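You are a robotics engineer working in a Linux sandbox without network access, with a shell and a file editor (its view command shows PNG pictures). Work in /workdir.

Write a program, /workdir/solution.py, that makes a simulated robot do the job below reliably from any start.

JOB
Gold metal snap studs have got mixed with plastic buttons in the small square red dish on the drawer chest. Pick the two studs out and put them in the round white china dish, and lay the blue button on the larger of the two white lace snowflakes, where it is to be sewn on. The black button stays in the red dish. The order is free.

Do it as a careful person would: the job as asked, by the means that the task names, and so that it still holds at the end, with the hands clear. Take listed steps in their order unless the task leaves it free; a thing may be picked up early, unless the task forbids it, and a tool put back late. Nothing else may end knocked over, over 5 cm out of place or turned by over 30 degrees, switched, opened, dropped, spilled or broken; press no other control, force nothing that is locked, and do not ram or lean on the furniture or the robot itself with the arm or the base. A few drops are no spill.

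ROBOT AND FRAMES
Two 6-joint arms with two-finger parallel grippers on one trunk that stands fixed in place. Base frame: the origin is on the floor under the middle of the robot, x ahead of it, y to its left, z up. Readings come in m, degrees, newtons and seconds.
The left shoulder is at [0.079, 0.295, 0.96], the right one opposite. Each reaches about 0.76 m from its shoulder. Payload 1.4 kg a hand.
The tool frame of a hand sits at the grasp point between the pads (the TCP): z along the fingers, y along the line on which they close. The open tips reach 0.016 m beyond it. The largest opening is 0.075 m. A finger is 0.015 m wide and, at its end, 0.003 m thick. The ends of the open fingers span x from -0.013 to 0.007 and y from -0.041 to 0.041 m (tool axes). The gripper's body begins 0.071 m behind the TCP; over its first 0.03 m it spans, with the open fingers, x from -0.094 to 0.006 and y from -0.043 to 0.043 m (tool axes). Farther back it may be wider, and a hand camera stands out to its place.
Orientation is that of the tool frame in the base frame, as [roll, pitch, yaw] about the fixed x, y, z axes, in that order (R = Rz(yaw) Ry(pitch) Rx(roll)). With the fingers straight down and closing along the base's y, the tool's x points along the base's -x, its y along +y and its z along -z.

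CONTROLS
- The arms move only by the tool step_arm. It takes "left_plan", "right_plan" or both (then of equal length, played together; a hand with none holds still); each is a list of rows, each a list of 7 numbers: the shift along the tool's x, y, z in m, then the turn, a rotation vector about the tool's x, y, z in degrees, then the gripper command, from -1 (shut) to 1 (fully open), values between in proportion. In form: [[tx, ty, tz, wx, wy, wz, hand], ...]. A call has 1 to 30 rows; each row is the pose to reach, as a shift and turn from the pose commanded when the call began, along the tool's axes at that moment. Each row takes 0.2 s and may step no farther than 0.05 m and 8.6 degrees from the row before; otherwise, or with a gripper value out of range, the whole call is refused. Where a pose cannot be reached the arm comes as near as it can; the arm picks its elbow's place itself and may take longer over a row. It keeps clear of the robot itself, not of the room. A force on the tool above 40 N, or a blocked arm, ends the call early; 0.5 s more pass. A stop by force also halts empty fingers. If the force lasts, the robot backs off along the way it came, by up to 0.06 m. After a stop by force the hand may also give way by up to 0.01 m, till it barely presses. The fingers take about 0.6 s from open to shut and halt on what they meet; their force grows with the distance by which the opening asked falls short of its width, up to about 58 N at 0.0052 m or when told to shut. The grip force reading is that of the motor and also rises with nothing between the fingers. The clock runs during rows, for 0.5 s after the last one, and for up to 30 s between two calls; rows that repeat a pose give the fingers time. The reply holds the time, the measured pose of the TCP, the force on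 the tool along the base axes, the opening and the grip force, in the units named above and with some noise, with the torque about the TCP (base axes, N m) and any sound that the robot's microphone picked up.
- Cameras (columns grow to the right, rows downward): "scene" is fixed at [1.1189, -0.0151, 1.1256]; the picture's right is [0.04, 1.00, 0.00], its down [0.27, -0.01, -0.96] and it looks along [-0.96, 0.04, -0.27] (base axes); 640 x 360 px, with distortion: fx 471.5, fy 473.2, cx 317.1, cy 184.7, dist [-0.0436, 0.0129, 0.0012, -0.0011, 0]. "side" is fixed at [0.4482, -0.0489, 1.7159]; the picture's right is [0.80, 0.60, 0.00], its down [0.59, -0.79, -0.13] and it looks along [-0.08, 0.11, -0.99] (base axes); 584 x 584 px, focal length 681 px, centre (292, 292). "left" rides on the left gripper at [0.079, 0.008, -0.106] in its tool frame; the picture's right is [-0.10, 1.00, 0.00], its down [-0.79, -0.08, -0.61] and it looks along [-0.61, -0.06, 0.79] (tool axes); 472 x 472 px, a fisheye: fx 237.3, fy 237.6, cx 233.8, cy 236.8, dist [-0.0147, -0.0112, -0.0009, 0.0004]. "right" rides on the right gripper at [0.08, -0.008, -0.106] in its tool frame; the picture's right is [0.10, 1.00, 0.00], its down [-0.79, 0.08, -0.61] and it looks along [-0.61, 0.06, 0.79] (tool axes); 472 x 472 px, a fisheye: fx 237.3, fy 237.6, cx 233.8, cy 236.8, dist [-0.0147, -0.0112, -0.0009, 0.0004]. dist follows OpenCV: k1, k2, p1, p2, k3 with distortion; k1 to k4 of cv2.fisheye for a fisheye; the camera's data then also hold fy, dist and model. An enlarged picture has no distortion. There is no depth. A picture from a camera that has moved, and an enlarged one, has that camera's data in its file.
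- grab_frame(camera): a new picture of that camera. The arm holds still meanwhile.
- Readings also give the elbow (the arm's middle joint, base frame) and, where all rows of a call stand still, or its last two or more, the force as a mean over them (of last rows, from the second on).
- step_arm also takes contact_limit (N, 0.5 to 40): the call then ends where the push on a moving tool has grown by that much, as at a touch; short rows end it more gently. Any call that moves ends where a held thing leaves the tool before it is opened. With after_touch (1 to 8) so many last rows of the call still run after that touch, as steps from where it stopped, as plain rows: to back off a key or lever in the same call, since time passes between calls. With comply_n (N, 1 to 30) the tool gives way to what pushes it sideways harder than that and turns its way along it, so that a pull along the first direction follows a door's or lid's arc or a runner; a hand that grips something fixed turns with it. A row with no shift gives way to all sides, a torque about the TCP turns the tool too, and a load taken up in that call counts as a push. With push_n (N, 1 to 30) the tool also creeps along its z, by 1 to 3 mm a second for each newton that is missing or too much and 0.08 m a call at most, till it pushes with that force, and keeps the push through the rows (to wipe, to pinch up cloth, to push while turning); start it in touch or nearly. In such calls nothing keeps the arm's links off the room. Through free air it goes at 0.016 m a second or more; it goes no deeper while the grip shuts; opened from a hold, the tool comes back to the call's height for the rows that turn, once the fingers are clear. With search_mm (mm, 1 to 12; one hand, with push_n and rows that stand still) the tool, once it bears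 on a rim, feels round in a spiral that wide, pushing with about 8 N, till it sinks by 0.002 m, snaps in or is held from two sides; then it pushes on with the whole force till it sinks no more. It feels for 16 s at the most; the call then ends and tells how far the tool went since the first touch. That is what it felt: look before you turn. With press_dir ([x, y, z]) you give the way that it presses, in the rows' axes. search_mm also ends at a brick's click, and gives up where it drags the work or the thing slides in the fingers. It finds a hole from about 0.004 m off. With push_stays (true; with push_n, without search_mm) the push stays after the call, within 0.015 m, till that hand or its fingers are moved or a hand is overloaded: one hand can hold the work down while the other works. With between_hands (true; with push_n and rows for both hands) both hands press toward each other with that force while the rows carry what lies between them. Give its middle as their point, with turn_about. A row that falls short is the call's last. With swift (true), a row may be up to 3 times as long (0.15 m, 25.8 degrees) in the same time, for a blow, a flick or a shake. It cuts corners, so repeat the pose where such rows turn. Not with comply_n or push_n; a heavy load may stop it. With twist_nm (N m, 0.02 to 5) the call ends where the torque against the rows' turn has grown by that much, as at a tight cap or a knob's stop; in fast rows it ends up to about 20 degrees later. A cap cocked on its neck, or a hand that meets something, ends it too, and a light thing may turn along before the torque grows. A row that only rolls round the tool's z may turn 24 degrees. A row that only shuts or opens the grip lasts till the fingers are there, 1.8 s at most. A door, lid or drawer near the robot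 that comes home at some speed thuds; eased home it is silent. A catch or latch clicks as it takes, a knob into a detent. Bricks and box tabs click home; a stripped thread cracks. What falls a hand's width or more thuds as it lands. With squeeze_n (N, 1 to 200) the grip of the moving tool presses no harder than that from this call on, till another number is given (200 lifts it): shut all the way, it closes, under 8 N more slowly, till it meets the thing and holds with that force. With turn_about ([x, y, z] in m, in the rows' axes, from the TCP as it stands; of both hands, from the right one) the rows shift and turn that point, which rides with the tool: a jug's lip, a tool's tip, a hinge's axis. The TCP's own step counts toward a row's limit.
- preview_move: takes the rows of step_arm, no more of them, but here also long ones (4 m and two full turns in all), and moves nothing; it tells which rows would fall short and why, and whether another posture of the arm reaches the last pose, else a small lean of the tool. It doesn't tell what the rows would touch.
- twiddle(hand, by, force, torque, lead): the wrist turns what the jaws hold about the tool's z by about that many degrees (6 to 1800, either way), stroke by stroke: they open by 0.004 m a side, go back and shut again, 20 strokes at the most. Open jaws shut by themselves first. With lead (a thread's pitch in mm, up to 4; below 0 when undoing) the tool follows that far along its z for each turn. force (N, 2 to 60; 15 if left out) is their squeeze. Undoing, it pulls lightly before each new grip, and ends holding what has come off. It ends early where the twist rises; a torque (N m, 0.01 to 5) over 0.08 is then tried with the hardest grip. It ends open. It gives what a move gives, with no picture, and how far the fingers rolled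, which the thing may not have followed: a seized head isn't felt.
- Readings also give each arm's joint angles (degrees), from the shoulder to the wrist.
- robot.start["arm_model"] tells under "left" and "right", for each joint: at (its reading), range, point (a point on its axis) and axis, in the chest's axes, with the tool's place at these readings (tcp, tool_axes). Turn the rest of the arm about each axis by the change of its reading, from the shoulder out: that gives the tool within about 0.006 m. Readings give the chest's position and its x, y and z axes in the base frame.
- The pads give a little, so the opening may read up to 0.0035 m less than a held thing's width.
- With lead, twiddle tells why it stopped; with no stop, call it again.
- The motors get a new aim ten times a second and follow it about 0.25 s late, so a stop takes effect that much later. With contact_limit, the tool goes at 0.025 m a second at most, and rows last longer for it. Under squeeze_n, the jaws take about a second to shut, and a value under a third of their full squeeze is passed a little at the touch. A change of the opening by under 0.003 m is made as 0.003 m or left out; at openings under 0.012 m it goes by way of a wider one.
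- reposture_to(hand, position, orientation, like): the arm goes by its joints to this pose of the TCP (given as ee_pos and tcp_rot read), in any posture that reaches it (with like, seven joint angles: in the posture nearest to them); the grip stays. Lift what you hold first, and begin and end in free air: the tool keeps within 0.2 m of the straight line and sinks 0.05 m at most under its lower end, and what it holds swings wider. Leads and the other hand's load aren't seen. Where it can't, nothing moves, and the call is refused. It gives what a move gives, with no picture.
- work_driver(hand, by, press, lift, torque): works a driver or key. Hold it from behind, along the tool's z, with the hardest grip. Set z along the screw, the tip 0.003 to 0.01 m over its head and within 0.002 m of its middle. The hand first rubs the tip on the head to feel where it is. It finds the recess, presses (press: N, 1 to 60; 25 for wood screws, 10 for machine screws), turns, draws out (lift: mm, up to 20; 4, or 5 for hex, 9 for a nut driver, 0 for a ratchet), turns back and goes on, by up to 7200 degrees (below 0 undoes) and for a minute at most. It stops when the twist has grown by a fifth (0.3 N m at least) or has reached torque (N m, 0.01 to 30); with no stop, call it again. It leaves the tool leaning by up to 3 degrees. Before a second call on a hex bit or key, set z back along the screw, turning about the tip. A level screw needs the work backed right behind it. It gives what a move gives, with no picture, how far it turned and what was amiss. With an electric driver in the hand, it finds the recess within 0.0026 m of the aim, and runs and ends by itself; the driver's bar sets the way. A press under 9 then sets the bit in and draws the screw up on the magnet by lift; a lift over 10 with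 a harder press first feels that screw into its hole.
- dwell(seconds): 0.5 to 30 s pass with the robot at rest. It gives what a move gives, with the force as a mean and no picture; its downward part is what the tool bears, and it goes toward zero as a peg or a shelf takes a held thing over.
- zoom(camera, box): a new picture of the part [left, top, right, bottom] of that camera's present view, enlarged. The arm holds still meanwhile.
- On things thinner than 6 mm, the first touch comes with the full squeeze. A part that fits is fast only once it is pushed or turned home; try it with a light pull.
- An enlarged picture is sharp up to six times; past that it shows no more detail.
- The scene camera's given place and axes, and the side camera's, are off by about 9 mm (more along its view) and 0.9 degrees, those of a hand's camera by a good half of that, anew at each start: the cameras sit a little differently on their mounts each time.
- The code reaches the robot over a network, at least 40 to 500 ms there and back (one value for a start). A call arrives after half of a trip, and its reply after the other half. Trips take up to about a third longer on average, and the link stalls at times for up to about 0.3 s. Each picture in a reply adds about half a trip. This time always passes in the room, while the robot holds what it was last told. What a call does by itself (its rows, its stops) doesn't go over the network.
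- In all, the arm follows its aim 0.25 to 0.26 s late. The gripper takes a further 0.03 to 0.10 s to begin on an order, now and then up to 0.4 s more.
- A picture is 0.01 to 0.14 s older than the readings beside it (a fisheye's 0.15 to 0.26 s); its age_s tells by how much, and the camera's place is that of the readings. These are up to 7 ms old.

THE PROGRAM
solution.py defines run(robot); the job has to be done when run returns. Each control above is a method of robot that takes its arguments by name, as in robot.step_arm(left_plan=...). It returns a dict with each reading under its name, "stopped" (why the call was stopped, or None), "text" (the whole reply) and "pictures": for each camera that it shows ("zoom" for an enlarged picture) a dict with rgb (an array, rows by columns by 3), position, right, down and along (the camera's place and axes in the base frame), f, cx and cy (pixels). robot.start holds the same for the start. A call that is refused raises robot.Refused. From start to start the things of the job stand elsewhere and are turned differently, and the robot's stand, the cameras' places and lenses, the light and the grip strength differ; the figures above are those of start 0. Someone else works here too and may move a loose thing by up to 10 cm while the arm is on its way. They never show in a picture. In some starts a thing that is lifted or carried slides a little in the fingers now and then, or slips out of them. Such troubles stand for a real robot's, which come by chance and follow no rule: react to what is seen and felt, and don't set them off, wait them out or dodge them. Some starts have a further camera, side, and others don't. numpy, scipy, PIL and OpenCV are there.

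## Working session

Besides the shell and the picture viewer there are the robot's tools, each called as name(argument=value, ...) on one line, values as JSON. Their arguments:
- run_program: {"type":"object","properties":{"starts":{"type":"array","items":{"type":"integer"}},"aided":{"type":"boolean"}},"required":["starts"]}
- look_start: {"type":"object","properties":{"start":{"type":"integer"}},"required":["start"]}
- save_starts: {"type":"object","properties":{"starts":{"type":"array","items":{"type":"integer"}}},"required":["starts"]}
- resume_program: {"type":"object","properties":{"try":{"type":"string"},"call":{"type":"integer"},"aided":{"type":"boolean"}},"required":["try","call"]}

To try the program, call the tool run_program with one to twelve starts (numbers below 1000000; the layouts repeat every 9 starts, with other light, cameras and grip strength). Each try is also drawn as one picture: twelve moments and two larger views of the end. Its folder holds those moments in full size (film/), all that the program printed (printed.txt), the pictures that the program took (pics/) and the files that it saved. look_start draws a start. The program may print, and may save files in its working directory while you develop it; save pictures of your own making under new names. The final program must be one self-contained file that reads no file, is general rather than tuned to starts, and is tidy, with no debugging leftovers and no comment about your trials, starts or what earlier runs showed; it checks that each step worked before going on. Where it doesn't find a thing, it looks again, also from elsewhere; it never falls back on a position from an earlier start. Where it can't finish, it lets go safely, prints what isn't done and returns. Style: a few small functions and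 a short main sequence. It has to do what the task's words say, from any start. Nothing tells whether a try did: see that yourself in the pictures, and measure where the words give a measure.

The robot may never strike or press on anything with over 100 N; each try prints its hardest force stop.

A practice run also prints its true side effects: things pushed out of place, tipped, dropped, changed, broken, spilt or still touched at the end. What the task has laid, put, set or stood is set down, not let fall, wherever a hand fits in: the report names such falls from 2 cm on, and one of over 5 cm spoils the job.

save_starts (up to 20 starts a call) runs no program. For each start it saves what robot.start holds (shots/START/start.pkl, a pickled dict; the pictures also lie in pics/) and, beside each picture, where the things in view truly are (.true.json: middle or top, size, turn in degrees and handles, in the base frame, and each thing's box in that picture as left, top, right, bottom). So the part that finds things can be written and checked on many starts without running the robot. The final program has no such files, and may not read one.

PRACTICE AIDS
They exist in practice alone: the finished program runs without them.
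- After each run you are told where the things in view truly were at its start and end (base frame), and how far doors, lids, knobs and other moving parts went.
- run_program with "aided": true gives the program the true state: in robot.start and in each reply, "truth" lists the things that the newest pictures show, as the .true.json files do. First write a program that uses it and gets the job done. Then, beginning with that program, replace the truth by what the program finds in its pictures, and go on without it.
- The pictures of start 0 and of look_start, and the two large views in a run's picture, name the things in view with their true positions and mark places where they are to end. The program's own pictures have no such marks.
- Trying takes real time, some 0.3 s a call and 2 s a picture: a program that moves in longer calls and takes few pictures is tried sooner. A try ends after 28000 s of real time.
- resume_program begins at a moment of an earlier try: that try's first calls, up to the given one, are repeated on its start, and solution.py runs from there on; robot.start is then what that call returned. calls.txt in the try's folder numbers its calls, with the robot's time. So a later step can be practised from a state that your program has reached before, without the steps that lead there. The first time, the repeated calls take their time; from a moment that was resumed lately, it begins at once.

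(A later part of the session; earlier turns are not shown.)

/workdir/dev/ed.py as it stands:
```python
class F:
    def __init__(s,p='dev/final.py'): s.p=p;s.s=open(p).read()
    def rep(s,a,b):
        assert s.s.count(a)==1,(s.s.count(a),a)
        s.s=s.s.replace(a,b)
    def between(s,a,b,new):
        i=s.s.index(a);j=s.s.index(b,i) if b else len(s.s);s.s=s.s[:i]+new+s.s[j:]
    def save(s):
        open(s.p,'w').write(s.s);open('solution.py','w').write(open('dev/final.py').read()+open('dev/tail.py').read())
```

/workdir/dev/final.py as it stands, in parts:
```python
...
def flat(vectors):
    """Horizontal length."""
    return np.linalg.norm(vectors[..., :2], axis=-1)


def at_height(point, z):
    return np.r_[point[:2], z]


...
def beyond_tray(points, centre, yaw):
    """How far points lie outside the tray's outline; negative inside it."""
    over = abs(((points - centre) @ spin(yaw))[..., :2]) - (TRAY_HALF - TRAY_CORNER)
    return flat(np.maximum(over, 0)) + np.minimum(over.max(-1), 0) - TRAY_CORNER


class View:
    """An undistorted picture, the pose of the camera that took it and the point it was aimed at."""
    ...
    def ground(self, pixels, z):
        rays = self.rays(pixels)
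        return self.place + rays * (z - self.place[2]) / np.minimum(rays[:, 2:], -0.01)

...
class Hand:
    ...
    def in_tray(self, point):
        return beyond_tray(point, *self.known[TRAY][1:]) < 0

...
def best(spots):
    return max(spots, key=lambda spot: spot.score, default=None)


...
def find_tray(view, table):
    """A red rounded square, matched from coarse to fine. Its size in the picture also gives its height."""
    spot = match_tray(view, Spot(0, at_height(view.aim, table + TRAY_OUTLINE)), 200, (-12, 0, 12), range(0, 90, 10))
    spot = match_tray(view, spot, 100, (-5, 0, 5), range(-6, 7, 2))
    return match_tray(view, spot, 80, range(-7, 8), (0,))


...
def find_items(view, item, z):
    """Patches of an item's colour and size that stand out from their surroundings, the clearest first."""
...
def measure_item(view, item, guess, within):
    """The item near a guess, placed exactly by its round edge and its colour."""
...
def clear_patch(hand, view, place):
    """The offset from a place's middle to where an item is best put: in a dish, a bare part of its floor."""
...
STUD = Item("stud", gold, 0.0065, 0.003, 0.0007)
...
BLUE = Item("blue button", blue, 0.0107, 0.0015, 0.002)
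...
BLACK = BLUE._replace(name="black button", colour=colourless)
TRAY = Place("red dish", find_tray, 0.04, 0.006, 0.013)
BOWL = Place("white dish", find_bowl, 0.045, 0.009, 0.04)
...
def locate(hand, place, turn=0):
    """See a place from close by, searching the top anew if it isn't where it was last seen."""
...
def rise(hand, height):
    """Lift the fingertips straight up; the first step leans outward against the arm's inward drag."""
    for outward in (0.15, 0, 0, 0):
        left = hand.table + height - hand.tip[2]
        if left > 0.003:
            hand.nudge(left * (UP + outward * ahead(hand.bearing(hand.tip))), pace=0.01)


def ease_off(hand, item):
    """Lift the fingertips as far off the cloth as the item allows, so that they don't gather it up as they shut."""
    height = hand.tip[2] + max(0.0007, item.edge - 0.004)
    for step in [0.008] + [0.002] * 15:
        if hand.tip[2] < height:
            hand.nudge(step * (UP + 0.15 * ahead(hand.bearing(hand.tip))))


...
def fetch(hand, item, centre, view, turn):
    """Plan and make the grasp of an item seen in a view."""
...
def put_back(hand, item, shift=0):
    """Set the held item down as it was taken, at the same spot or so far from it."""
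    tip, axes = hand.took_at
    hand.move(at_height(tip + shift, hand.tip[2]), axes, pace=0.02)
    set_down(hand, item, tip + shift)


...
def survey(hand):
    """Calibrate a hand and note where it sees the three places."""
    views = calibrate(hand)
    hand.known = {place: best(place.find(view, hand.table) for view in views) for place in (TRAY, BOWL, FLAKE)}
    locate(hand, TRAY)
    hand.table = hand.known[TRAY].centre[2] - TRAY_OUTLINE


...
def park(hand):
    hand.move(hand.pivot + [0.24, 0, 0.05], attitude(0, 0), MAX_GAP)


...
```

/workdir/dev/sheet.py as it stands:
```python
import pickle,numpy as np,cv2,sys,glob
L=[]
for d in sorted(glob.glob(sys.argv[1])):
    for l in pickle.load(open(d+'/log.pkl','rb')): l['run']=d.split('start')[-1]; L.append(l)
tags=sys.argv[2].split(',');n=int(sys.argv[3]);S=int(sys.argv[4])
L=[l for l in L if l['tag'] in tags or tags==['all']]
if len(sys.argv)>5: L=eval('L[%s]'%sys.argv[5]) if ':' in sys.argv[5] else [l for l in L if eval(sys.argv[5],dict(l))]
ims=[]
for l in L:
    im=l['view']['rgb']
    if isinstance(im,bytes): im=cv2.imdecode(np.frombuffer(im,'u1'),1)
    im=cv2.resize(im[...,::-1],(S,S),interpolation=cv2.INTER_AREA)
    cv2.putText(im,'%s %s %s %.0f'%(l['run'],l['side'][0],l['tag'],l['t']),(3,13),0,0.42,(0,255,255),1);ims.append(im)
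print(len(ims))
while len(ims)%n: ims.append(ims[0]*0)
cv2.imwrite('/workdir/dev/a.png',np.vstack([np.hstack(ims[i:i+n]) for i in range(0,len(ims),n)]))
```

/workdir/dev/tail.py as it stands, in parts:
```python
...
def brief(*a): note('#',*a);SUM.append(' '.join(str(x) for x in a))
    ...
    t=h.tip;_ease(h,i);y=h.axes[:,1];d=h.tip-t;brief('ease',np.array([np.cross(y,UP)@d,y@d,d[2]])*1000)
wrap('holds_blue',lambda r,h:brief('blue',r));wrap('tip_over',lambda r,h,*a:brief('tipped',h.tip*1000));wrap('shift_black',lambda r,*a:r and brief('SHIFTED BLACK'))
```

View /workdir/dev/a.png

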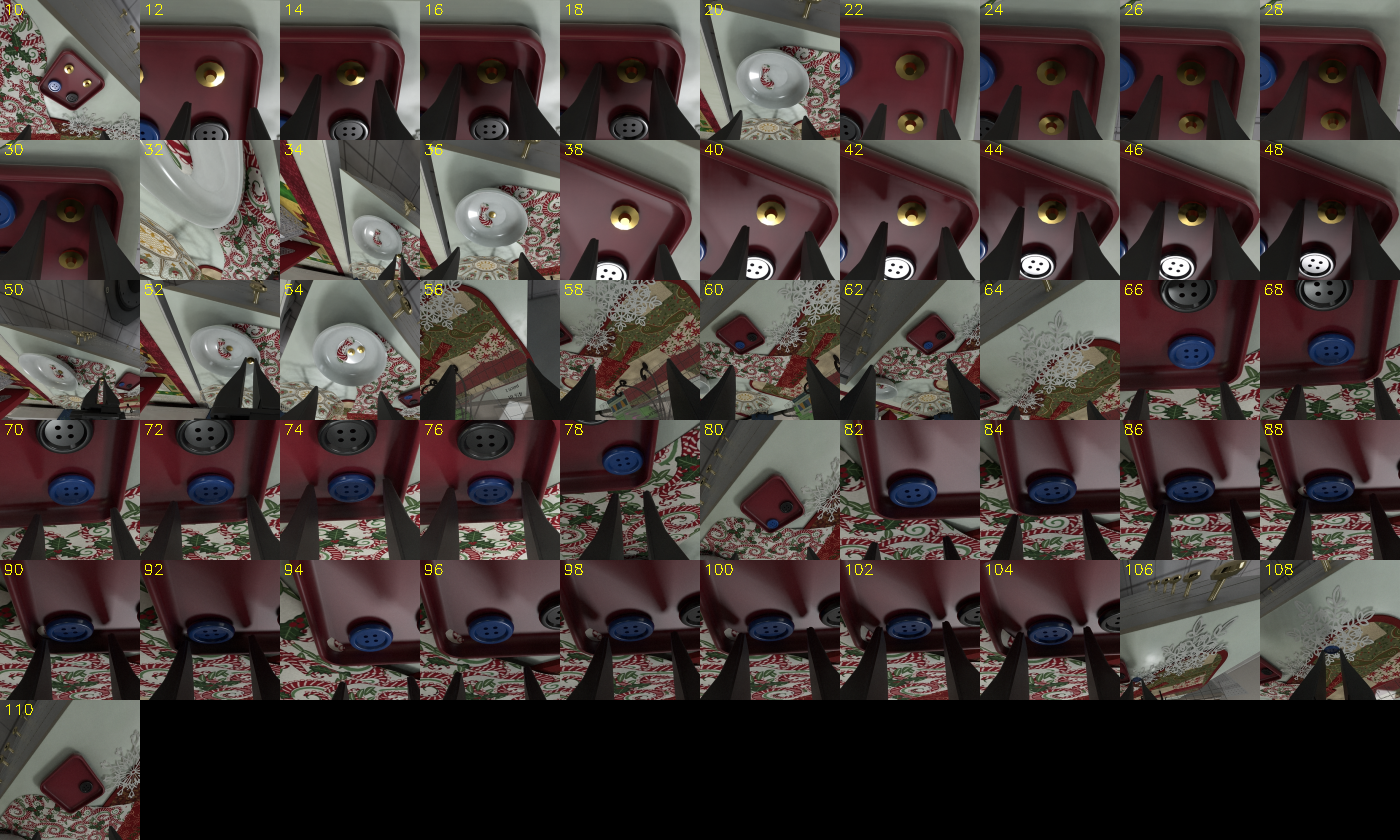

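View /workdir/dev/b.png

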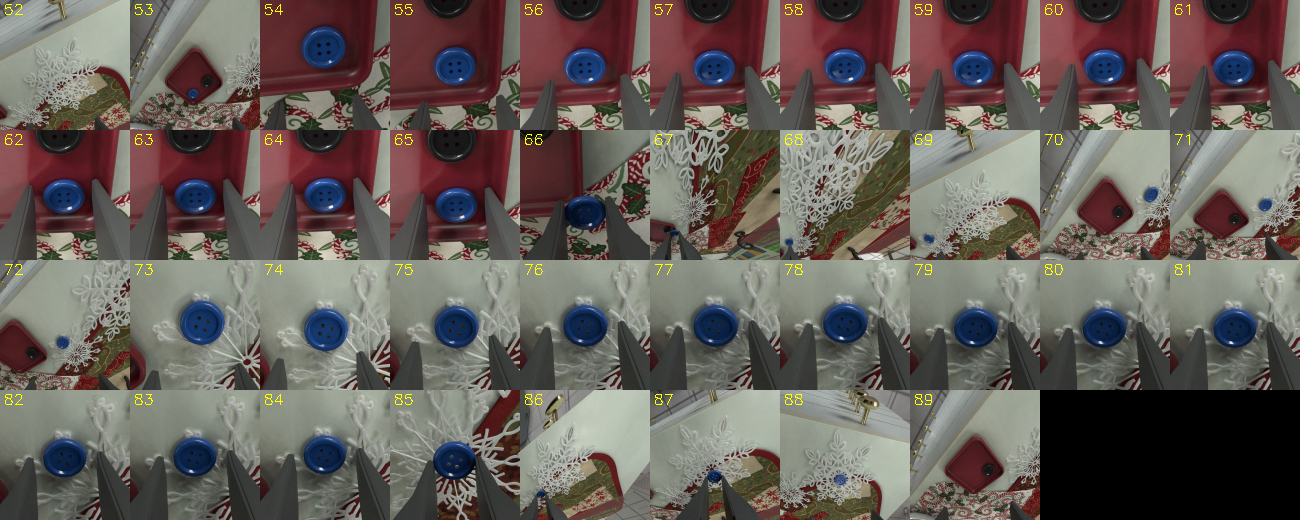

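View /workdir/dev/c.png

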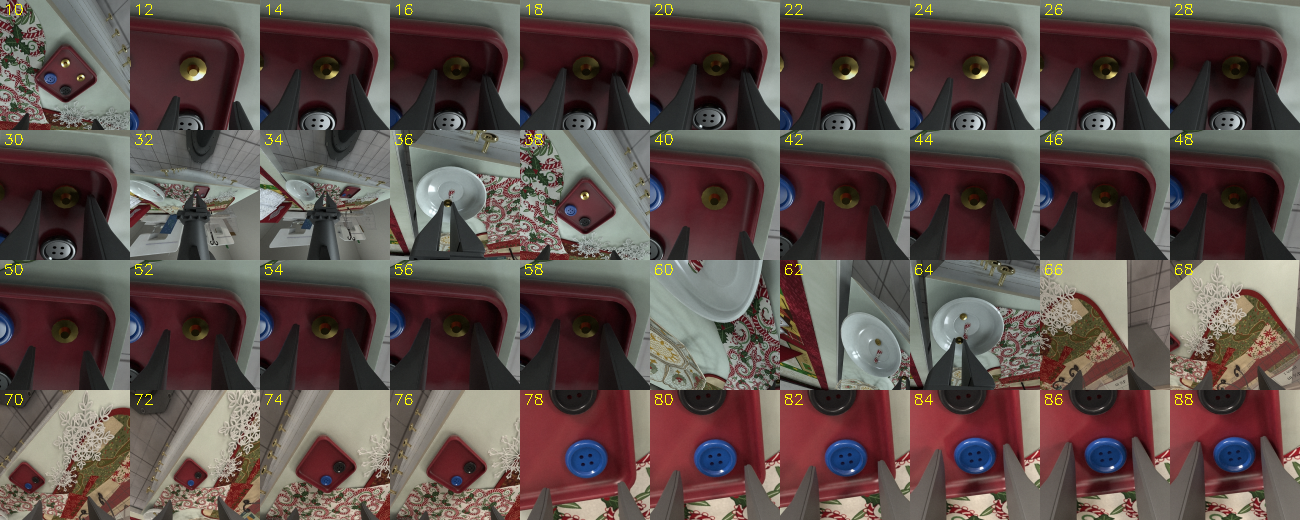

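```bash
cd /workdir; python - <<'E'
import sys,glob,json,pickle,cv2,numpy as np
sys.path.insert(0,'dev')
import final as S
np.set_printoptions(precision=3,suppress=True)
def rep(v,table,tag):
    t=S.find_tray(v,table);tb=t.centre[2]-S.TRAY_OUTLINE
    out=[]
    for k in (S.STUD,S.BLUE,S.BLACK):
        for s in S.find_items(v,k,tb+S.TRAY.floor):
            if S.beyond_tray(s.centre,*t[1:])<0: out.append('%s %.2f/%.2f %s'%(k.name[:5],s.score,S.measure_item(v,k,s.centre,0.004).score,((s.centre-t.centre)[:2]*1000).round()))
    print(tag,'%.1f'%t.score,' | '.join(out))
f=sorted(glob.glob('runs/025_start81/pics/*zoom*.png'))
for i in (57,74,88):
    j=json.load(open(f[i][:-3]+'json'));j['rgb']=cv2.imread(f[i])[...,::-1].copy()
    ax=np.array([j[k] for k in('right','down','along')]).T
    v=S.View(j,np.array(j['position']),ax,np.array([.45,.06,.77]));rep(v,.76,i)
for d in sorted(glob.glob('runs/02[23]_*')):
    L=pickle.load(open(d+'/log.pkl','rb'))
    for a,b in zip(L,L[1:]):
        if a['tag']=='locate' and b['tag']=='pick':
            v=S.View.__new__(S.View);v.__dict__=dict(a['view']);v.rgb=cv2.imdecode(np.frombuffer(v.rgb,'u1'),1)
            rep(v,a['table'],d[5:]+' %s%.0f'%(a['side'][0],a['t']))
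E
```

```text
57 1.8 blue  1.54/2.85 [ 15. -18.] | black 1.35/2.57 [17. 17.]
74 1.6 blue  1.54/2.62 [28. 25.] | black 1.09/1.97 [15. 17.]
88 1.7 blue  1.46/2.62 [25. 23.] | black 1.38/2.59 [-17.  16.]
```

```bash
cd /workdir; python - <<'E'
import sys,glob,json,pickle,cv2,numpy as np
sys.path.insert(0,'dev')
import final as S
np.set_printoptions(precision=3,suppress=True)
def rep(v,table,tag):
    t=S.find_tray(v,table);tb=t.centre[2]-S.TRAY_OUTLINE
    out=[];sp=[]
    for k in (S.STUD,S.BLUE,S.BLACK):
        for s in S.find_items(v,k,tb+S.TRAY.floor):
            if S.beyond_tray(s.centre,*t[1:])<0: sp.append(s.centre);out.append('%s %.2f/%.2f %s'%(k.name[:5],s.score,S.measure_item(v,k,s.centre,0.004).score,((s.centre-t.centre)[:2]*1000).round()))
    if any(S.flat(a-b)<0.021 for i,a in enumerate(sp) for b in sp[:i]): print(tag,'%.1f'%t.score,' | '.join(out))
for d in sorted(glob.glob('runs/02[23]_*')):
    L=pickle.load(open(d+'/log.pkl','rb'))
    for a,b in zip(L,L[1:]):
        if a['tag']=='locate' and b['tag']=='lower':
            v=S.View.__new__(S.View);v.__dict__=dict(a['view']);v.rgb=cv2.imdecode(np.frombuffer(v.rgb,'u1'),1)
            rep(v,a['table'],d[5:]+' %s%.0f'%(a['side'][0],a['t']))
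E
```

```text
022_start46 r187 1.7 stud 0.41/0.78 [-24.  18.] | blue  1.50/2.70 [ 16. -20.] | black 1.48/2.50 [-13.  12.]
022_start46 r230 1.6 stud 1.37/2.50 [-16.  19.] | blue  1.51/2.74 [ 14. -23.] | black 1.52/2.57 [-13.   0.]
022_start48 r94 1.8 stud 1.22/2.69 [-20. -18.] | stud 0.35/0.78 [-24.  17.] | blue  1.53/2.76 [ 16. -19.] | black 1.33/2.28 [-12.  17.]
022_start48 r176 1.9 stud 0.46/0.98 [-23.  17.] | blue  1.53/2.76 [ 16. -20.] | black 1.33/2.28 [-11.  15.]
022_start48 l311 1.8 stud 0.72/1.68 [-3. 28.] | blue  1.53/2.78 [ 14. -18.] | black 1.16/2.32 [-3. 15.]
022_start48 r389 1.9 stud 0.36/0.86 [-5. 27.] | black 1.48/2.49 [-2. 15.]
022_start48 r458 1.8 stud 0.83/1.94 [ 7. 20.] | black 1.42/2.50 [-4. 11.]
022_start49 r30 1.6 stud 1.37/2.61 [-19.  16.] | stud 1.26/2.61 [-19. -20.] | blue  1.19/2.42 [ 17. -19.] | black 1.48/2.45 [18. 17.] | black 0.52/1.88 [ 21. -19.]
022_start49 r87 1.5 stud 1.33/2.58 [-19.  16.] | stud 1.25/2.62 [-20. -20.] | blue  0.31/0.28 [ 13. -33.] | black 1.42/2.37 [ 21. -17.]
022_start49 r149 1.6 stud 1.27/2.63 [-20. -20.] | blue  0.46/1.19 [ 17. -27.] | black 1.47/2.42 [ 19. -17.]
022_start49 l243 1.8 blue  0.62/1.40 [ 18. -25.] | black 1.31/2.32 [ 15. -18.]
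022_start49 l357 1.7 blue  0.49/1.31 [ 18. -28.] | black 1.34/2.34 [ 15. -21.]
022_start49 l546 1.8 blue  0.49/1.30 [ 15. -28.] | black 1.33/2.27 [ 13. -22.]
022_start53 r89 1.8 stud 1.39/2.68 [-21.  17.] | stud 1.36/2.69 [-21. -18.] | blue  0.64/1.37 [ 15. -22.] | black 1.50/2.42 [ 19. -10.]
022_start53 r152 1.8 stud 1.41/2.71 [-22. -18.] | blue  0.51/1.21 [ 13. -23.] | black 1.50/2.37 [ 18. -11.]
022_start53 l251 1.8 blue  0.42/1.31 [ 13. -22.] | black 1.34/2.34 [ 15. -14.]
023_start48 r177 1.8 stud 0.43/0.84 [-22.  17.] | blue  1.51/2.74 [ 16. -20.] | black 1.43/2.51 [-12.  12.]
023_start49 r26 1.6 stud 1.33/2.57 [-20.  17.] | stud 1.27/2.60 [-19. -19.] | blue  0.92/2.25 [ 17. -19.] | black 1.49/2.42 [18. 18.] | black 0.80/2.09 [ 20. -19.]
023_start49 l268 1.8 blue  0.45/1.34 [ 18. -22.] | black 1.36/2.31 [ 12. -21.]
023_start53 r86 1.8 stud 1.40/2.65 [-20.  17.] | stud 1.37/2.70 [-20. -19.] | blue  0.45/0.98 [ 14. -26.] | black 1.51/2.43 [ 19. -14.]
023_start53 r152 1.8 stud 1.40/2.67 [-20.  17.] | blue  0.41/0.93 [ 14. -26.] | black 1.49/2.41 [ 19. -13.]
023_start53 l255 1.8 blue  0.37/0.97 [ 15. -27.] | black 1.35/2.29 [ 16. -17.]
```

```bash
cd /workdir; cp dev/final.py dev/final_v15.py; python - <<'E'
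import sys; sys.path.insert(0,'dev')
from ed import F
f=F()
f.rep("""    def ground(self, pixels, z):
        rays = self.rays(pixels)
        return self.place + rays * (z - self.place[2]) / np.minimum(rays[:, 2:], -0.01)

""","")
f.rep('''def shift_black(hand, point, view, within):
    """Move the black button to a bare part of the tray, if it lies on top and that near a point."""
    spot = best(spot for spot in find_items(view, BLACK, hand.table + TRAY.floor) if hand.in_tray(spot.centre))
    if spot is None or spot.score < 1 or flat(spot.centre - point) > within:
        return False
    shift = hand.known[TRAY].centre + clear_patch(hand, view, TRAY) - spot.centre
    fetch(hand, BLACK, spot.centre, view, 0)
    if hand.holds:
        put_back(hand, BLACK, at_height(shift, 0))
    rise(hand, BOWL.rim + 0.02)
    return True
''','''def find_black(hand, view):
    """The black button, if it is clearly seen in the tray."""
    spots = find_items(view, BLACK, hand.table + TRAY.floor)
    return best(spot for spot in spots if spot.score >= 1 and hand.in_tray(spot.centre))


def under_black(hand, item, centre, view):
    """Whether the black button overlaps an item and is the upper one, which shows more of its rim."""
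    black = find_black(hand, view)
    if black is None or flat(black.centre - centre) > BLACK.radius + item.radius / 2:
        return False
    return measure_item(view, BLACK, black.centre, 0.004).score > measure_item(view, item, centre, 0.004).score


def shift_black(hand, view):
    """Move the black button to a bare part of the tray."""
    black = find_black(hand, view)
    if black:
        shift = hand.known[TRAY].centre + clear_patch(hand, view, TRAY) - black.centre
        fetch(hand, BLACK, black.centre, view, 0)
        if hand.holds:
            put_back(hand, BLACK, at_height(shift, 0))
        rise(hand, BOWL.rim + 0.02)
''')
f.rep('''        if found and not shift_black(hand, *found, BLACK.radius + item.radius / 2):
''','''        if found and under_black(hand, item, *found):
            shift_black(hand, found[1])
        elif found:
''')
f.rep("shift_black(hand, hand.tip, locate(hand, TRAY), np.inf)","shift_black(hand, locate(hand, TRAY))")
f.save()
E
cat dev/res.py; cat dev/cover.py; grep -n zoom runs/025_start81/calls.txt | sed -n '72,76p'; grep -n "ground" dev/tail.py dev/sheet.py
```

```text
# ---- resume harness: left hand only
def _run(robot):
    brief('keys',[k for k in robot.start if k in('arm_model','chest position')],list(robot.start.get('pictures',{})))
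    robot.start['pictures']=dict(robot.start.get('pictures',{}))
    for s in('left','right'):
        if s not in robot.start['pictures']: robot.start['pictures'][s]=robot.grab_frame(camera=s)['pictures'][s]
    left=Hand(robot,'left');rise(left,0.08);park(left)
    robot.start.update({k:v for k,v in left.reply.items() if k!='pictures'});robot.start['pictures']['left']=robot.grab_frame(camera='left')['pictures']['left']
    brief(take_turn(Hand(robot,'left'),BLUE,1,FLAKE,False))

# ---- harness: lay the black button on something first
_take,STATE=take_turn,{}
def take_turn(hand,item,count,goal,uncover):
    if not STATE:
        STATE['x']=1;survey(hand);view=locate(hand,TRAY);z=hand.table+TRAY.floor
        pos=lambda k:best(s for s in find_items(view,k,z) if hand.in_tray(s.centre)).centre
        kind=BLUE if hand.known[TRAY].centre[1]<-0.01 else STUD
        off=at_height(pos(kind)-pos(BLACK),0)
        fetch(hand,BLACK,pos(BLACK),view,0);put_back(hand,BLACK,0.9*off);rise(hand,0.06);brief('COVERED',kind.name)
    return _take(hand,item,count,goal,uncover)
177:177 221.5 s zoom
181:181 226.0 s zoom
184:184 230.6 s zoom
186:186 233.5 s zoom
189:189 241.9 s zoom
```

```bash
cd /workdir; sed -i "s/lambda r,\*a:r and brief('SHIFTED BLACK')/lambda r,*a:brief('SHIFTED BLACK')/" dev/tail.py; cat dev/final.py dev/tail.py dev/res.py > solution.py; python -c "import solution"
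```

```text
(no output)
```

resume_program(try="025_start81", call=183)

```text
start 81: the program ran to its end; ended at 357 s after 104 calls; force stops 0; side effects: none; picture: runs/026_start81/film.png
truly, at the start (base frame, m): snap stud middle [0.432, 0.078, 0.766], turned -90.0 degrees; bead dish middle [0.447, -0.167, 0.78], turned -96.0 degrees; snap stud middle [0.432, 0.042, 0.767], turned -90.0 degrees; button middle [0.468, 0.042, 0.766], turned -90.0 degrees; large lace snowflake middle [0.47, 0.241, 0.763], turned -78.0 degrees; button middle [0.468, 0.078, 0.766], turned -90.0 degrees; stud dish middle [0.45, 0.06, 0.766], turned -90.0 degrees; small lace snowflake middle [0.516, 0.145, 0.763], turned -85.0 degrees; christmas stocking middle [0.55, -0.011, 0.762], its own corners [[0.562, 0.219, 0.763], [0.433, -0.162, 0.761], [0.731, 0.046, 0.763], [0.643, 0.174, 0.764]], 100% lying open; top chest drawer middle [0.568, 0.08, 0.684], slid to 0.0 (shut 0.0, open 0.344); tumbler ruler middle [0.733, 0.201, 0.859], turned -62.0 degrees; quilted placemat middle [0.68, 0.177, 0.761], its own corners [[0.472, 0.325, 0.762], [0.614, -0.054, 0.762], [0.899, 0.032, 0.762], [0.744, 0.41, 0.762]], 100% lying open; wrought easel middle [0.747, 0.204, 0.887], turned -62.0 degrees
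truly, at the end (base frame, m): snap stud middle [0.439, -0.169, 0.77], turned -13.0 degrees; bead dish middle [0.447, -0.167, 0.78], turned -96.0 degrees; snap stud middle [0.45, -0.166, 0.771], turned -115.0 degrees; button middle [0.475, 0.24, 0.767], turned -119.0 degrees; large lace snowflake middle [0.47, 0.241, 0.763], turned -78.0 degrees; button middle [0.467, 0.097, 0.766], turned -134.0 degrees; small lace snowflake middle [0.516, 0.146, 0.763], turned -86.0 degrees; lace house middle [0.574, -0.443, 0.813], turned -57.0 degrees; stud dish middle [0.463, 0.072, 0.767], turned -104.0 degrees; table runner middle [0.493, -0.505, 0.746], its own corners [[0.04, -0.328, 0.746], [0.04, -0.69, 0.746], [0.946, -0.69, 0.746], [0.946, -0.312, 0.746]], 100% lying open; lace card middle [0.698, -0.414, 0.819], turned -90.0 degrees; christmas stocking middle [0.55, -0.011, 0.762], its own corners [[0.562, 0.219, 0.763], [0.433, -0.162, 0.761], [0.731, 0.046, 0.763], [0.642, 0.174, 0.764]], 100% lying open
truly, parts that move: top chest drawer slides from 0 (shut) to 344 (open) mm: 0 at the start, 0 to 0 on the way, 0 at the end; second chest drawer slides from 0 (shut) to 344 (open) mm: 0 at the start, 0 to 0 on the way, 0 at the end; third chest drawer slides from 0 (shut) to 344 (open) mm: 0 at the start, 0 to 0 on the way, 0 at the end
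```

```bash
cd /workdir; cat runs/026_start81/brief.txt | sed -E 's/rel z/down/g'; python dev/sheet.py 'runs/026_start81' locate,touch,holds_blue,count,pick 7 200 't>0'
```

```text
keys ['chest position', 'arm_model'] [] | 
  left table 761 sag [-0.4  0.6  1.5] eye [  72.3    6.7 -115.4] | n=0 | 
    t259 loose [485.4  86.4 765.9] | r15.6 yaw70 lean8 b10 op23 | z770.6 | shut g0.0 | rel [ 7.4 -0.2  2. ] g23.0 | carry None g23.0 | n=0 | 
    t298 loose [490.9  71.9 765.9] | r0.2 yaw10 lean8 b7 op31 | z764.5 | shut g20.6 | rel [ 8.1 -0.4  2. ] g20.6 | blue True | carry [467.3 240.8 766. ] g20.6 | down768.6 F-0.9 | n=1 | n=1 | True
10
```

View /workdir/dev/a.png

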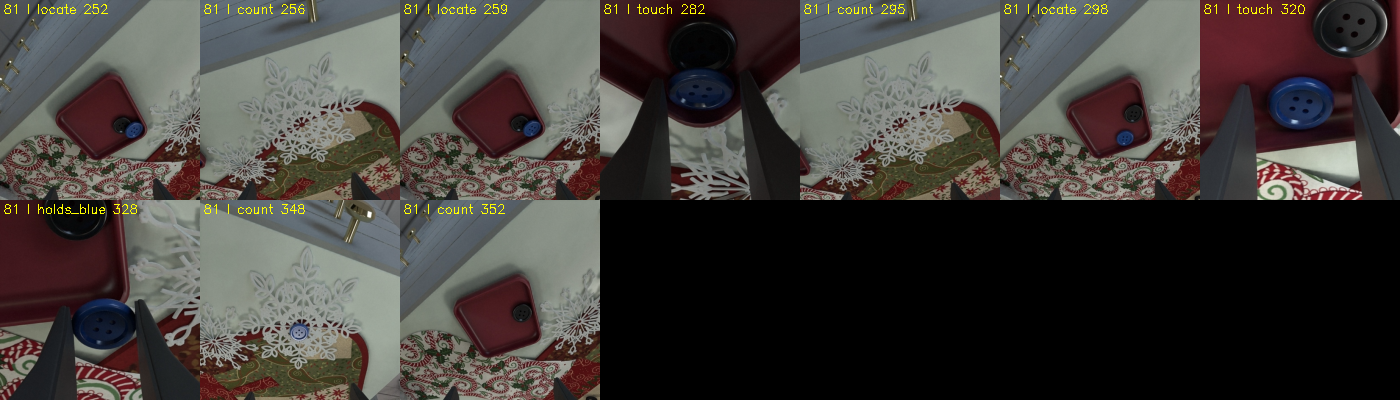

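```bash
cd /workdir; cat dev/final.py dev/tail.py dev/cover.py > solution.py; python -c "import solution"
```

```text
(no output)
```

run_program(starts=[48,53], aided=true)

```text
start 48: the program ran to its end; ended at 491 s after 357 calls; force stops 0; side effects: none; picture: runs/027_start48/film.png
truly, at the start (base frame, m): snap stud middle [0.432, 0.028, 0.767], turned -90.0 degrees; bead dish middle [0.448, -0.206, 0.78], turned -4.0 degrees; snap stud middle [0.432, -0.008, 0.767], turned -90.0 degrees; button middle [0.468, -0.008, 0.767], turned -90.0 degrees; large lace snowflake middle [0.47, 0.191, 0.763], turned -78.0 degrees; stud dish middle [0.45, 0.01, 0.767], turned -90.0 degrees; button middle [0.468, 0.028, 0.766], turned -90.0 degrees; small lace snowflake middle [0.516, 0.095, 0.763], turned -85.0 degrees; christmas stocking middle [0.55, -0.061, 0.762], its own corners [[0.562, 0.169, 0.763], [0.434, -0.212, 0.761], [0.731, -0.004, 0.763], [0.643, 0.124, 0.764]], 100% lying open; top chest drawer middle [0.568, 0.03, 0.684], slid to 0.0 (shut 0.0, open 0.344)
truly, at the end (base frame, m): snap stud middle [0.452, -0.191, 0.771], turned -68.0 degrees; bead dish middle [0.448, -0.206, 0.78], turned -4.0 degrees; snap stud middle [0.445, -0.208, 0.771], turned -167.0 degrees; button middle [0.471, 0.19, 0.767], turned -11.0 degrees; large lace snowflake middle [0.47, 0.191, 0.763], turned -78.0 degrees; small lace snowflake middle [0.516, 0.095, 0.763], turned -85.0 degrees; lace house middle [0.574, -0.493, 0.813], turned -57.0 degrees; button middle [0.461, 0.028, 0.766], turned -108.0 degrees; stud dish middle [0.456, 0.021, 0.766], turned -93.0 degrees; table runner middle [0.493, -0.555, 0.746], its own corners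 [[0.04, -0.378, 0.746], [0.04, -0.74, 0.746], [0.946, -0.74, 0.746], [0.946, -0.362, 0.746]], 100% lying open; christmas stocking middle [0.55, -0.06, 0.762], its own corners [[0.562, 0.169, 0.763], [0.434, -0.212, 0.761], [0.731, -0.004, 0.763], [0.643, 0.124, 0.764]], 100% lying open; lace card middle [0.698, -0.464, 0.819], turned -90.0 degrees; lace bowl middle [0.68, -0.191, 0.778], turned -78.0 degrees
truly, parts that move: top chest drawer slides from 0 (shut) to 344 (open) mm: 0 at the start, 0 to 0 on the way, 0 at the end; second chest drawer slides from 0 (shut) to 344 (open) mm: 0 at the start, 0 to 0 on the way, 0 at the end; third chest drawer slides from 0 (shut) to 344 (open) mm: 0 at the start, 0 to 0 on the way, 0 at the end

start 53: the program ran to its end; ended at 888 s after 685 calls; force stops 0; side effects: none; picture: runs/027_start53/film.png
truly, at the start (base frame, m): snap stud middle [0.432, -0.022, 0.766], turned -90.0 degrees; bead dish middle [0.464, -0.243, 0.78], turned -82.0 degrees; snap stud middle [0.432, -0.058, 0.767], turned -90.0 degrees; button middle [0.468, -0.058, 0.766], turned -90.0 degrees; large lace snowflake middle [0.47, 0.141, 0.763], turned -78.0 degrees; stud dish middle [0.45, -0.04, 0.766], turned -90.0 degrees; button middle [0.468, -0.022, 0.766], turned -90.0 degrees; christmas stocking middle [0.55, -0.111, 0.762], its own corners [[0.562, 0.119, 0.763], [0.43, -0.266, 0.762], [0.731, -0.054, 0.763], [0.643, 0.074, 0.764]], 100% lying open; small lace snowflake middle [0.516, 0.045, 0.763], turned -85.0 degrees; lace bowl middle [0.68, -0.241, 0.778], turned -78.0 degrees; top chest drawer middle [0.568, -0.02, 0.684], slid to 0.0 (shut 0.0, open 0.344)
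truly, at the end (base frame, m): snap stud middle [0.46, -0.246, 0.771], turned -72.0 degrees; bead dish middle [0.463, -0.243, 0.78], turned -81.0 degrees; snap stud middle [0.467, -0.229, 0.771], turned -128.0 degrees; button middle [0.454, -0.006, 0.766], turned -98.0 degrees; large lace snowflake middle [0.47, 0.143, 0.763], turned -77.0 degrees; stud dish middle [0.458, -0.023, 0.766], turned -94.0 degrees; christmas stocking middle [0.55, -0.111, 0.762], its own corners [[0.562, 0.119, 0.763], [0.43, -0.266, 0.762], [0.731, -0.054, 0.763], [0.643, 0.074, 0.764]], 100% lying open; button middle [0.454, -0.007, 0.769], turned -99.0 degrees; small lace snowflake middle [0.518, 0.052, 0.763], turned -89.0 degrees; lace house middle [0.574, -0.543, 0.813], turned -57.0 degrees; table runner middle [0.493, -0.605, 0.746], its own corners [[0.04, -0.428, 0.746], [0.04, -0.79, 0.746], [0.946, -0.79, 0.746], [0.946, -0.412, 0.746]], 100% lying open; lace bowl middle [0.68, -0.241, 0.778], turned -78.0 degrees; lace card middle [0.698, -0.514, 0.819], turned -90.0 degrees
truly, parts that move: top chest drawer slides from 0 (shut) to 344 (open) mm: 0 at the start, 0 to 0 on the way, 0 at the end; second chest drawer slides from 0 (shut) to 344 (open) mm: 0 at the start, 0 to 0 on the way, 0 at the end; third chest drawer slides from 0 (shut) to 344 (open) mm: 0 at the start, 0 to 0 on the way, 0 at the end
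Not done: a blue button is not to be seen at the large snowflake.
```

```bash
cd /workdir; cat runs/027_*/brief.txt | sed -E 's/rel z/down/g' | cut -c1-260
```

```text
  right table 759 sag [-1.4  1.   0.3] eye [  71.7   -5.3 -122. ] | r0.2 yaw50 lean13 b4 op29 | z763.9 | shut g20.5 | rel [ 3.5 -2.5  2. ] g20.5 | down763.4 F6.2 | PUTBACK | COVERED stud | n=0 | 
    t90 loose [434.7  -5.1 763.8] | r0.2 yaw50 lean2 b3 op22 | z764.2 | shut g11.8 | rel [1.6 0.3 0.7] g11.8 | carry [ 440.7 -212.9  767.4] g11.8 | down770.0 F1.4 | n=1 | 
    t174 loose None | n=1 | 
    t202 loose None | n=1 | 
    t230 loose None | n=1 | 
    t261 loose [441.3  32.7 761.4] | r0.1 yaw-50 lean2 b4 op30 | z765.3 | shut g20.9 | rel [2.9 1.2 2. ] g20.9 | down769.8 F0.7 | PUTBACK | SHIFTED BLACK | n=1 | 
  left table 763 sag [ 1.6 -4.  -0.7] eye [  71.6    7.5 -111.6] | n=0 | 
    t350 loose [488.9  -1.7 765.7] | r0.3 yaw-60 lean13 b4 op29 | z763.8 | shut g20.5 | rel [3.4 1.3 2. ] g20.5 | blue True | carry [483.2 196.8 764.6] g20.5 | down766.8 F0.8 | n=1 | n=1 | n=1 | 
    t425 loose [435.7  25.4 765.1] | r0.3 yaw-50 lean2 b5 op23 | z765.4 | shut g11.8 | rel [4.5 0.6 0.7] g8.0 | carry [ 447.7 -198.9  768.2] g8.0 | down769.4 F1.7 | n=2

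  right table 755 sag [ 1.6  3.5 -1.4] eye [  74.3   -8.2 -124.6] | r0.3 yaw50 lean8 b6 op28 | z765.8 | shut g20.6 | rel [ 2.  -1.2  2. ] g20.6 | down768.1 F4.4 | PUTBACK | COVERED blue button | n=0 | 
    t85 loose [420.3 -17.4 765.6] | r0.1 yaw-40 lean2 b3 op23 | z763.0 | shut g11.7 | rel [ 4.8 -0.3  0.7] g11.7 | carry [ 448.  -242.1  766. ] g11.7 | down768.3 F0.8 | n=1 | 
    t148 loose [421.8 -47.1 763. ] | r0.2 yaw10 lean4 b2 op23 | z763.3 | z763.3 | z763.7 | shut g11.8 | rel [ 1.3 -0.4  0.7] g11.8 | carry [ 454.  -226.1  766.4] g11.8 | down767.6 F1.6 | n=2 | 
  left table 762 sag [-1.9  2.3 -3.5] eye [  71.2    8.6 -123.6] | n=0 | 
    t281 loose [460.8 -80.3 771.3] | r0.1 yaw-50 lean18 b3 op30 | z770.0 | shut g21.0 | rel [1.9 2.6 2. ] g21.0 | down771.3 F0.8 | PUTBACK | SHIFTED BLACK | n=0 | 
    t338 loose [442.8 -60.8 769.9] | r0.1 yaw0 lean13 b4 op31 | z768.0 | shut g21.0 | rel [ 5.6 -0.5  2. ] g21.0 | down774.5 F1.7 | PUTBACK | SHIFTED BLACK | n=0 | 
    t412 loose None | n=0 | 
    t436 loose None | n=0 | n=0 | 
    t466 loose None | n=0 | 
    t488 loose None | n=0 | 
    t512 loose None | n=0 | 
    t536 loose None | n=0 | r0.1 yaw30 lean18 b3 op31 | z768.1 | shut g20.3 | rel [-0.2  0.6  2. ] g20.3 | down769.6 F0.6 | PUTBACK | SHIFTED BLACK | n=0 | 
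    t620 loose [444.7 -52.8 765.4] | r0.1 yaw80 lean2 b5 op31 | z766.6 | shut g21.0 | rel [4.6 1.4 2. ] g21.0 | down771.3 F5.2 | PUTBACK | SHIFTED BLACK | n=0 | 
    t676 loose [460.  -58.3 766.3] | r0.1 yaw-110 lean2 b6 op31 | z772.0 | shut g21.1 | rel [ 2.6 -0.7  1.3] g21.1 | down773.3 F0.8 | PUTBACK | SHIFTED BLACK | n=0 | 
    t753 loose [437.2 -48.6 768.9] | r0.1 yaw20 lean8 b5 op31 | z766.6 | shut g21.1 | rel [ 7.6 -0.2  2. ] g21.1 | down770.1 F3.3 | PUTBACK | SHIFTED BLACK | n=0 | 
    t831 loose [449.  -52.8 763.8] | r0.1 yaw90 lean2 b5 op31 | z766.5 | shut g21.1 | rel [ 3.8 -1.5  2. ] g21.1 | down766.8 F0.8 | PUTBACK | SHIFTED BLACK | n=0
```

```bash
cd /workdir; python dev/sheet.py 'runs/027_start53' touch 7 200 't>270'; grep -A16 "ease" runs/0{19,20}_*/notes.txt | grep "# ease" | head; grep -ho "ease \[[^]]*\]" runs/01[5-8]_*/brief.txt | head -20
```

```text
7
runs/019_start41/notes.txt:# ease [0.5 1.7 0.9]
runs/019_start41/notes.txt:# ease [0.  0.8 0.8]
runs/019_start51/notes.txt:# ease [ 0.1 -0.2  0.8]
runs/019_start51/notes.txt:# ease [ 0.1 -0.3  0.8]
runs/020_start41/notes.txt:# ease [ 0.2 -0.2  0.8]
runs/020_start41/notes.txt:# ease [-0.3 -1.   1.5]
runs/020_start41/notes.txt:# ease [0.3 0.8 0.9]
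runs/020_start41/notes.txt:# ease [0.5 0.6 1.6]
runs/020_start41/notes.txt:# ease [ 0.8 -0.6  1. ]
ease [1.1 0.7 2.1]
ease [ 0.1 -0.6  1.2]
ease [0.4 0.2 1.2]
ease [ 0.1 -2.   2.1]
ease [0.2 0.  0.6]
ease [0.2 0.1 1.1]
ease [0. 0. 1.]
ease [ 0.1 -0.8  2.1]
ease [ 0.9 -0.9  1.1]
ease [1.  0.2 3.4]
ease [0.7 0.5 4.5]
ease [0.2 0.2 0.4]
ease [0.4 0.5 1.4]
ease [-0.1  0.2  1.1]
ease [2.1 2.2 2.5]
ease [0.1 0.2 2.9]
ease [-0.3  0.2  2. ]
ease [1.8 1.9 1.2]
ease [-0.  -0.1  0.7]
ease [-0.9  2.1  1.3]
```

View /workdir/dev/a.png

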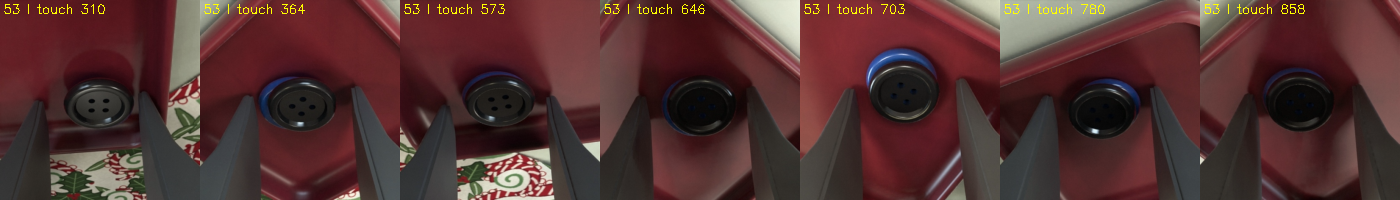

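```bash
cd /workdir; cp dev/final.py dev/final_v16.py; python - <<'E'
import sys; sys.path.insert(0,'dev')
from ed import F
f=F()
f.rep('''def find_black(hand, view):
    """The black button, if it is clearly seen in the tray."""
    spots = find_items(view, BLACK, hand.table + TRAY.floor)
    return best(spot for spot in spots if spot.score >= 1 and hand.in_tray(spot.centre))


''','')
f.rep('''def count_on(hand, view, item, place):''','''def find_whole(hand, view, item):
    """An item that lies in the tray in full view."""
    spots = find_items(view, item, hand.table + TRAY.floor)
    return best(spot for spot in spots if spot.score >= 1 and hand.in_tray(spot.centre))


def count_on(hand, view, item, place):''')
f.rep('''    black = find_black(hand, view)
    if black is None''','''    black = find_whole(hand, view, BLACK)
    if black is None''')
f.rep('''def shift_black(hand, view):
    """Move the black button to a bare part of the tray."""
    black = find_black(hand, view)
''','''def shift_black(hand, view, turn=0):
    """Move the black button to a bare part of the tray."""
    black = find_whole(hand, view, BLACK)
''')
f.rep("fetch(hand, BLACK, black.centre, view, 0)","fetch(hand, BLACK, black.centre, view, turn)")
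f.rep("shift_black(hand, found[1])","shift_black(hand, found[1], turn)")
f.rep('''# the fingers sink into cloth, the item doesn't
''','''# the fingers sink into cloth, the item doesn't
    elif item is not STUD and turn == 0 and not find_whole(hand, view, BLACK if item is BLUE else BLUE):
        item = item._replace(edge=0.007)  # it may lie on the other button
''')
f.rep('''            if not hand.in_tray(centre):
                ease_off(hand, item)''','''            if item.edge > 0.004 or not hand.in_tray(centre):
                ease_off(hand, item)''')
f.rep('''"""Lift the fingertips as far off the cloth as the item allows, so that they don't gather it up as they shut."""''',
      '''"""Lift the fingertips as far as the item allows, so that they don't also take what it lies on."""''')
f.save()
E
cat > dev/cover.py <<'E'

# ---- harness: stack the buttons first
_take,STATE=take_turn,{}
def take_turn(hand,item,count,goal,uncover):
    if hand.side=='right': park(hand);return True
    if not STATE:
        STATE['x']=1;survey(hand);view=locate(hand,TRAY);z=hand.table+TRAY.floor
        pos=lambda k:best(s for s in find_items(view,k,z) if hand.in_tray(s.centre)).centre
        top,low=(BLACK,BLUE) if hand.known[TRAY].centre[1]<-0.015 else (BLUE,BLACK)
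        off=at_height(pos(low)-pos(top),0)
        fetch(hand,top,pos(top),view,0);put_back(hand,top,0.95*off);rise(hand,0.06);brief('COVERED',low.name)
    return _take(hand,item,count,goal,uncover)
E
cat dev/final.py dev/tail.py dev/cover.py > solution.py; python -c "import solution"; awk 'length>120' dev/final.py
```

```text
(no output)
```

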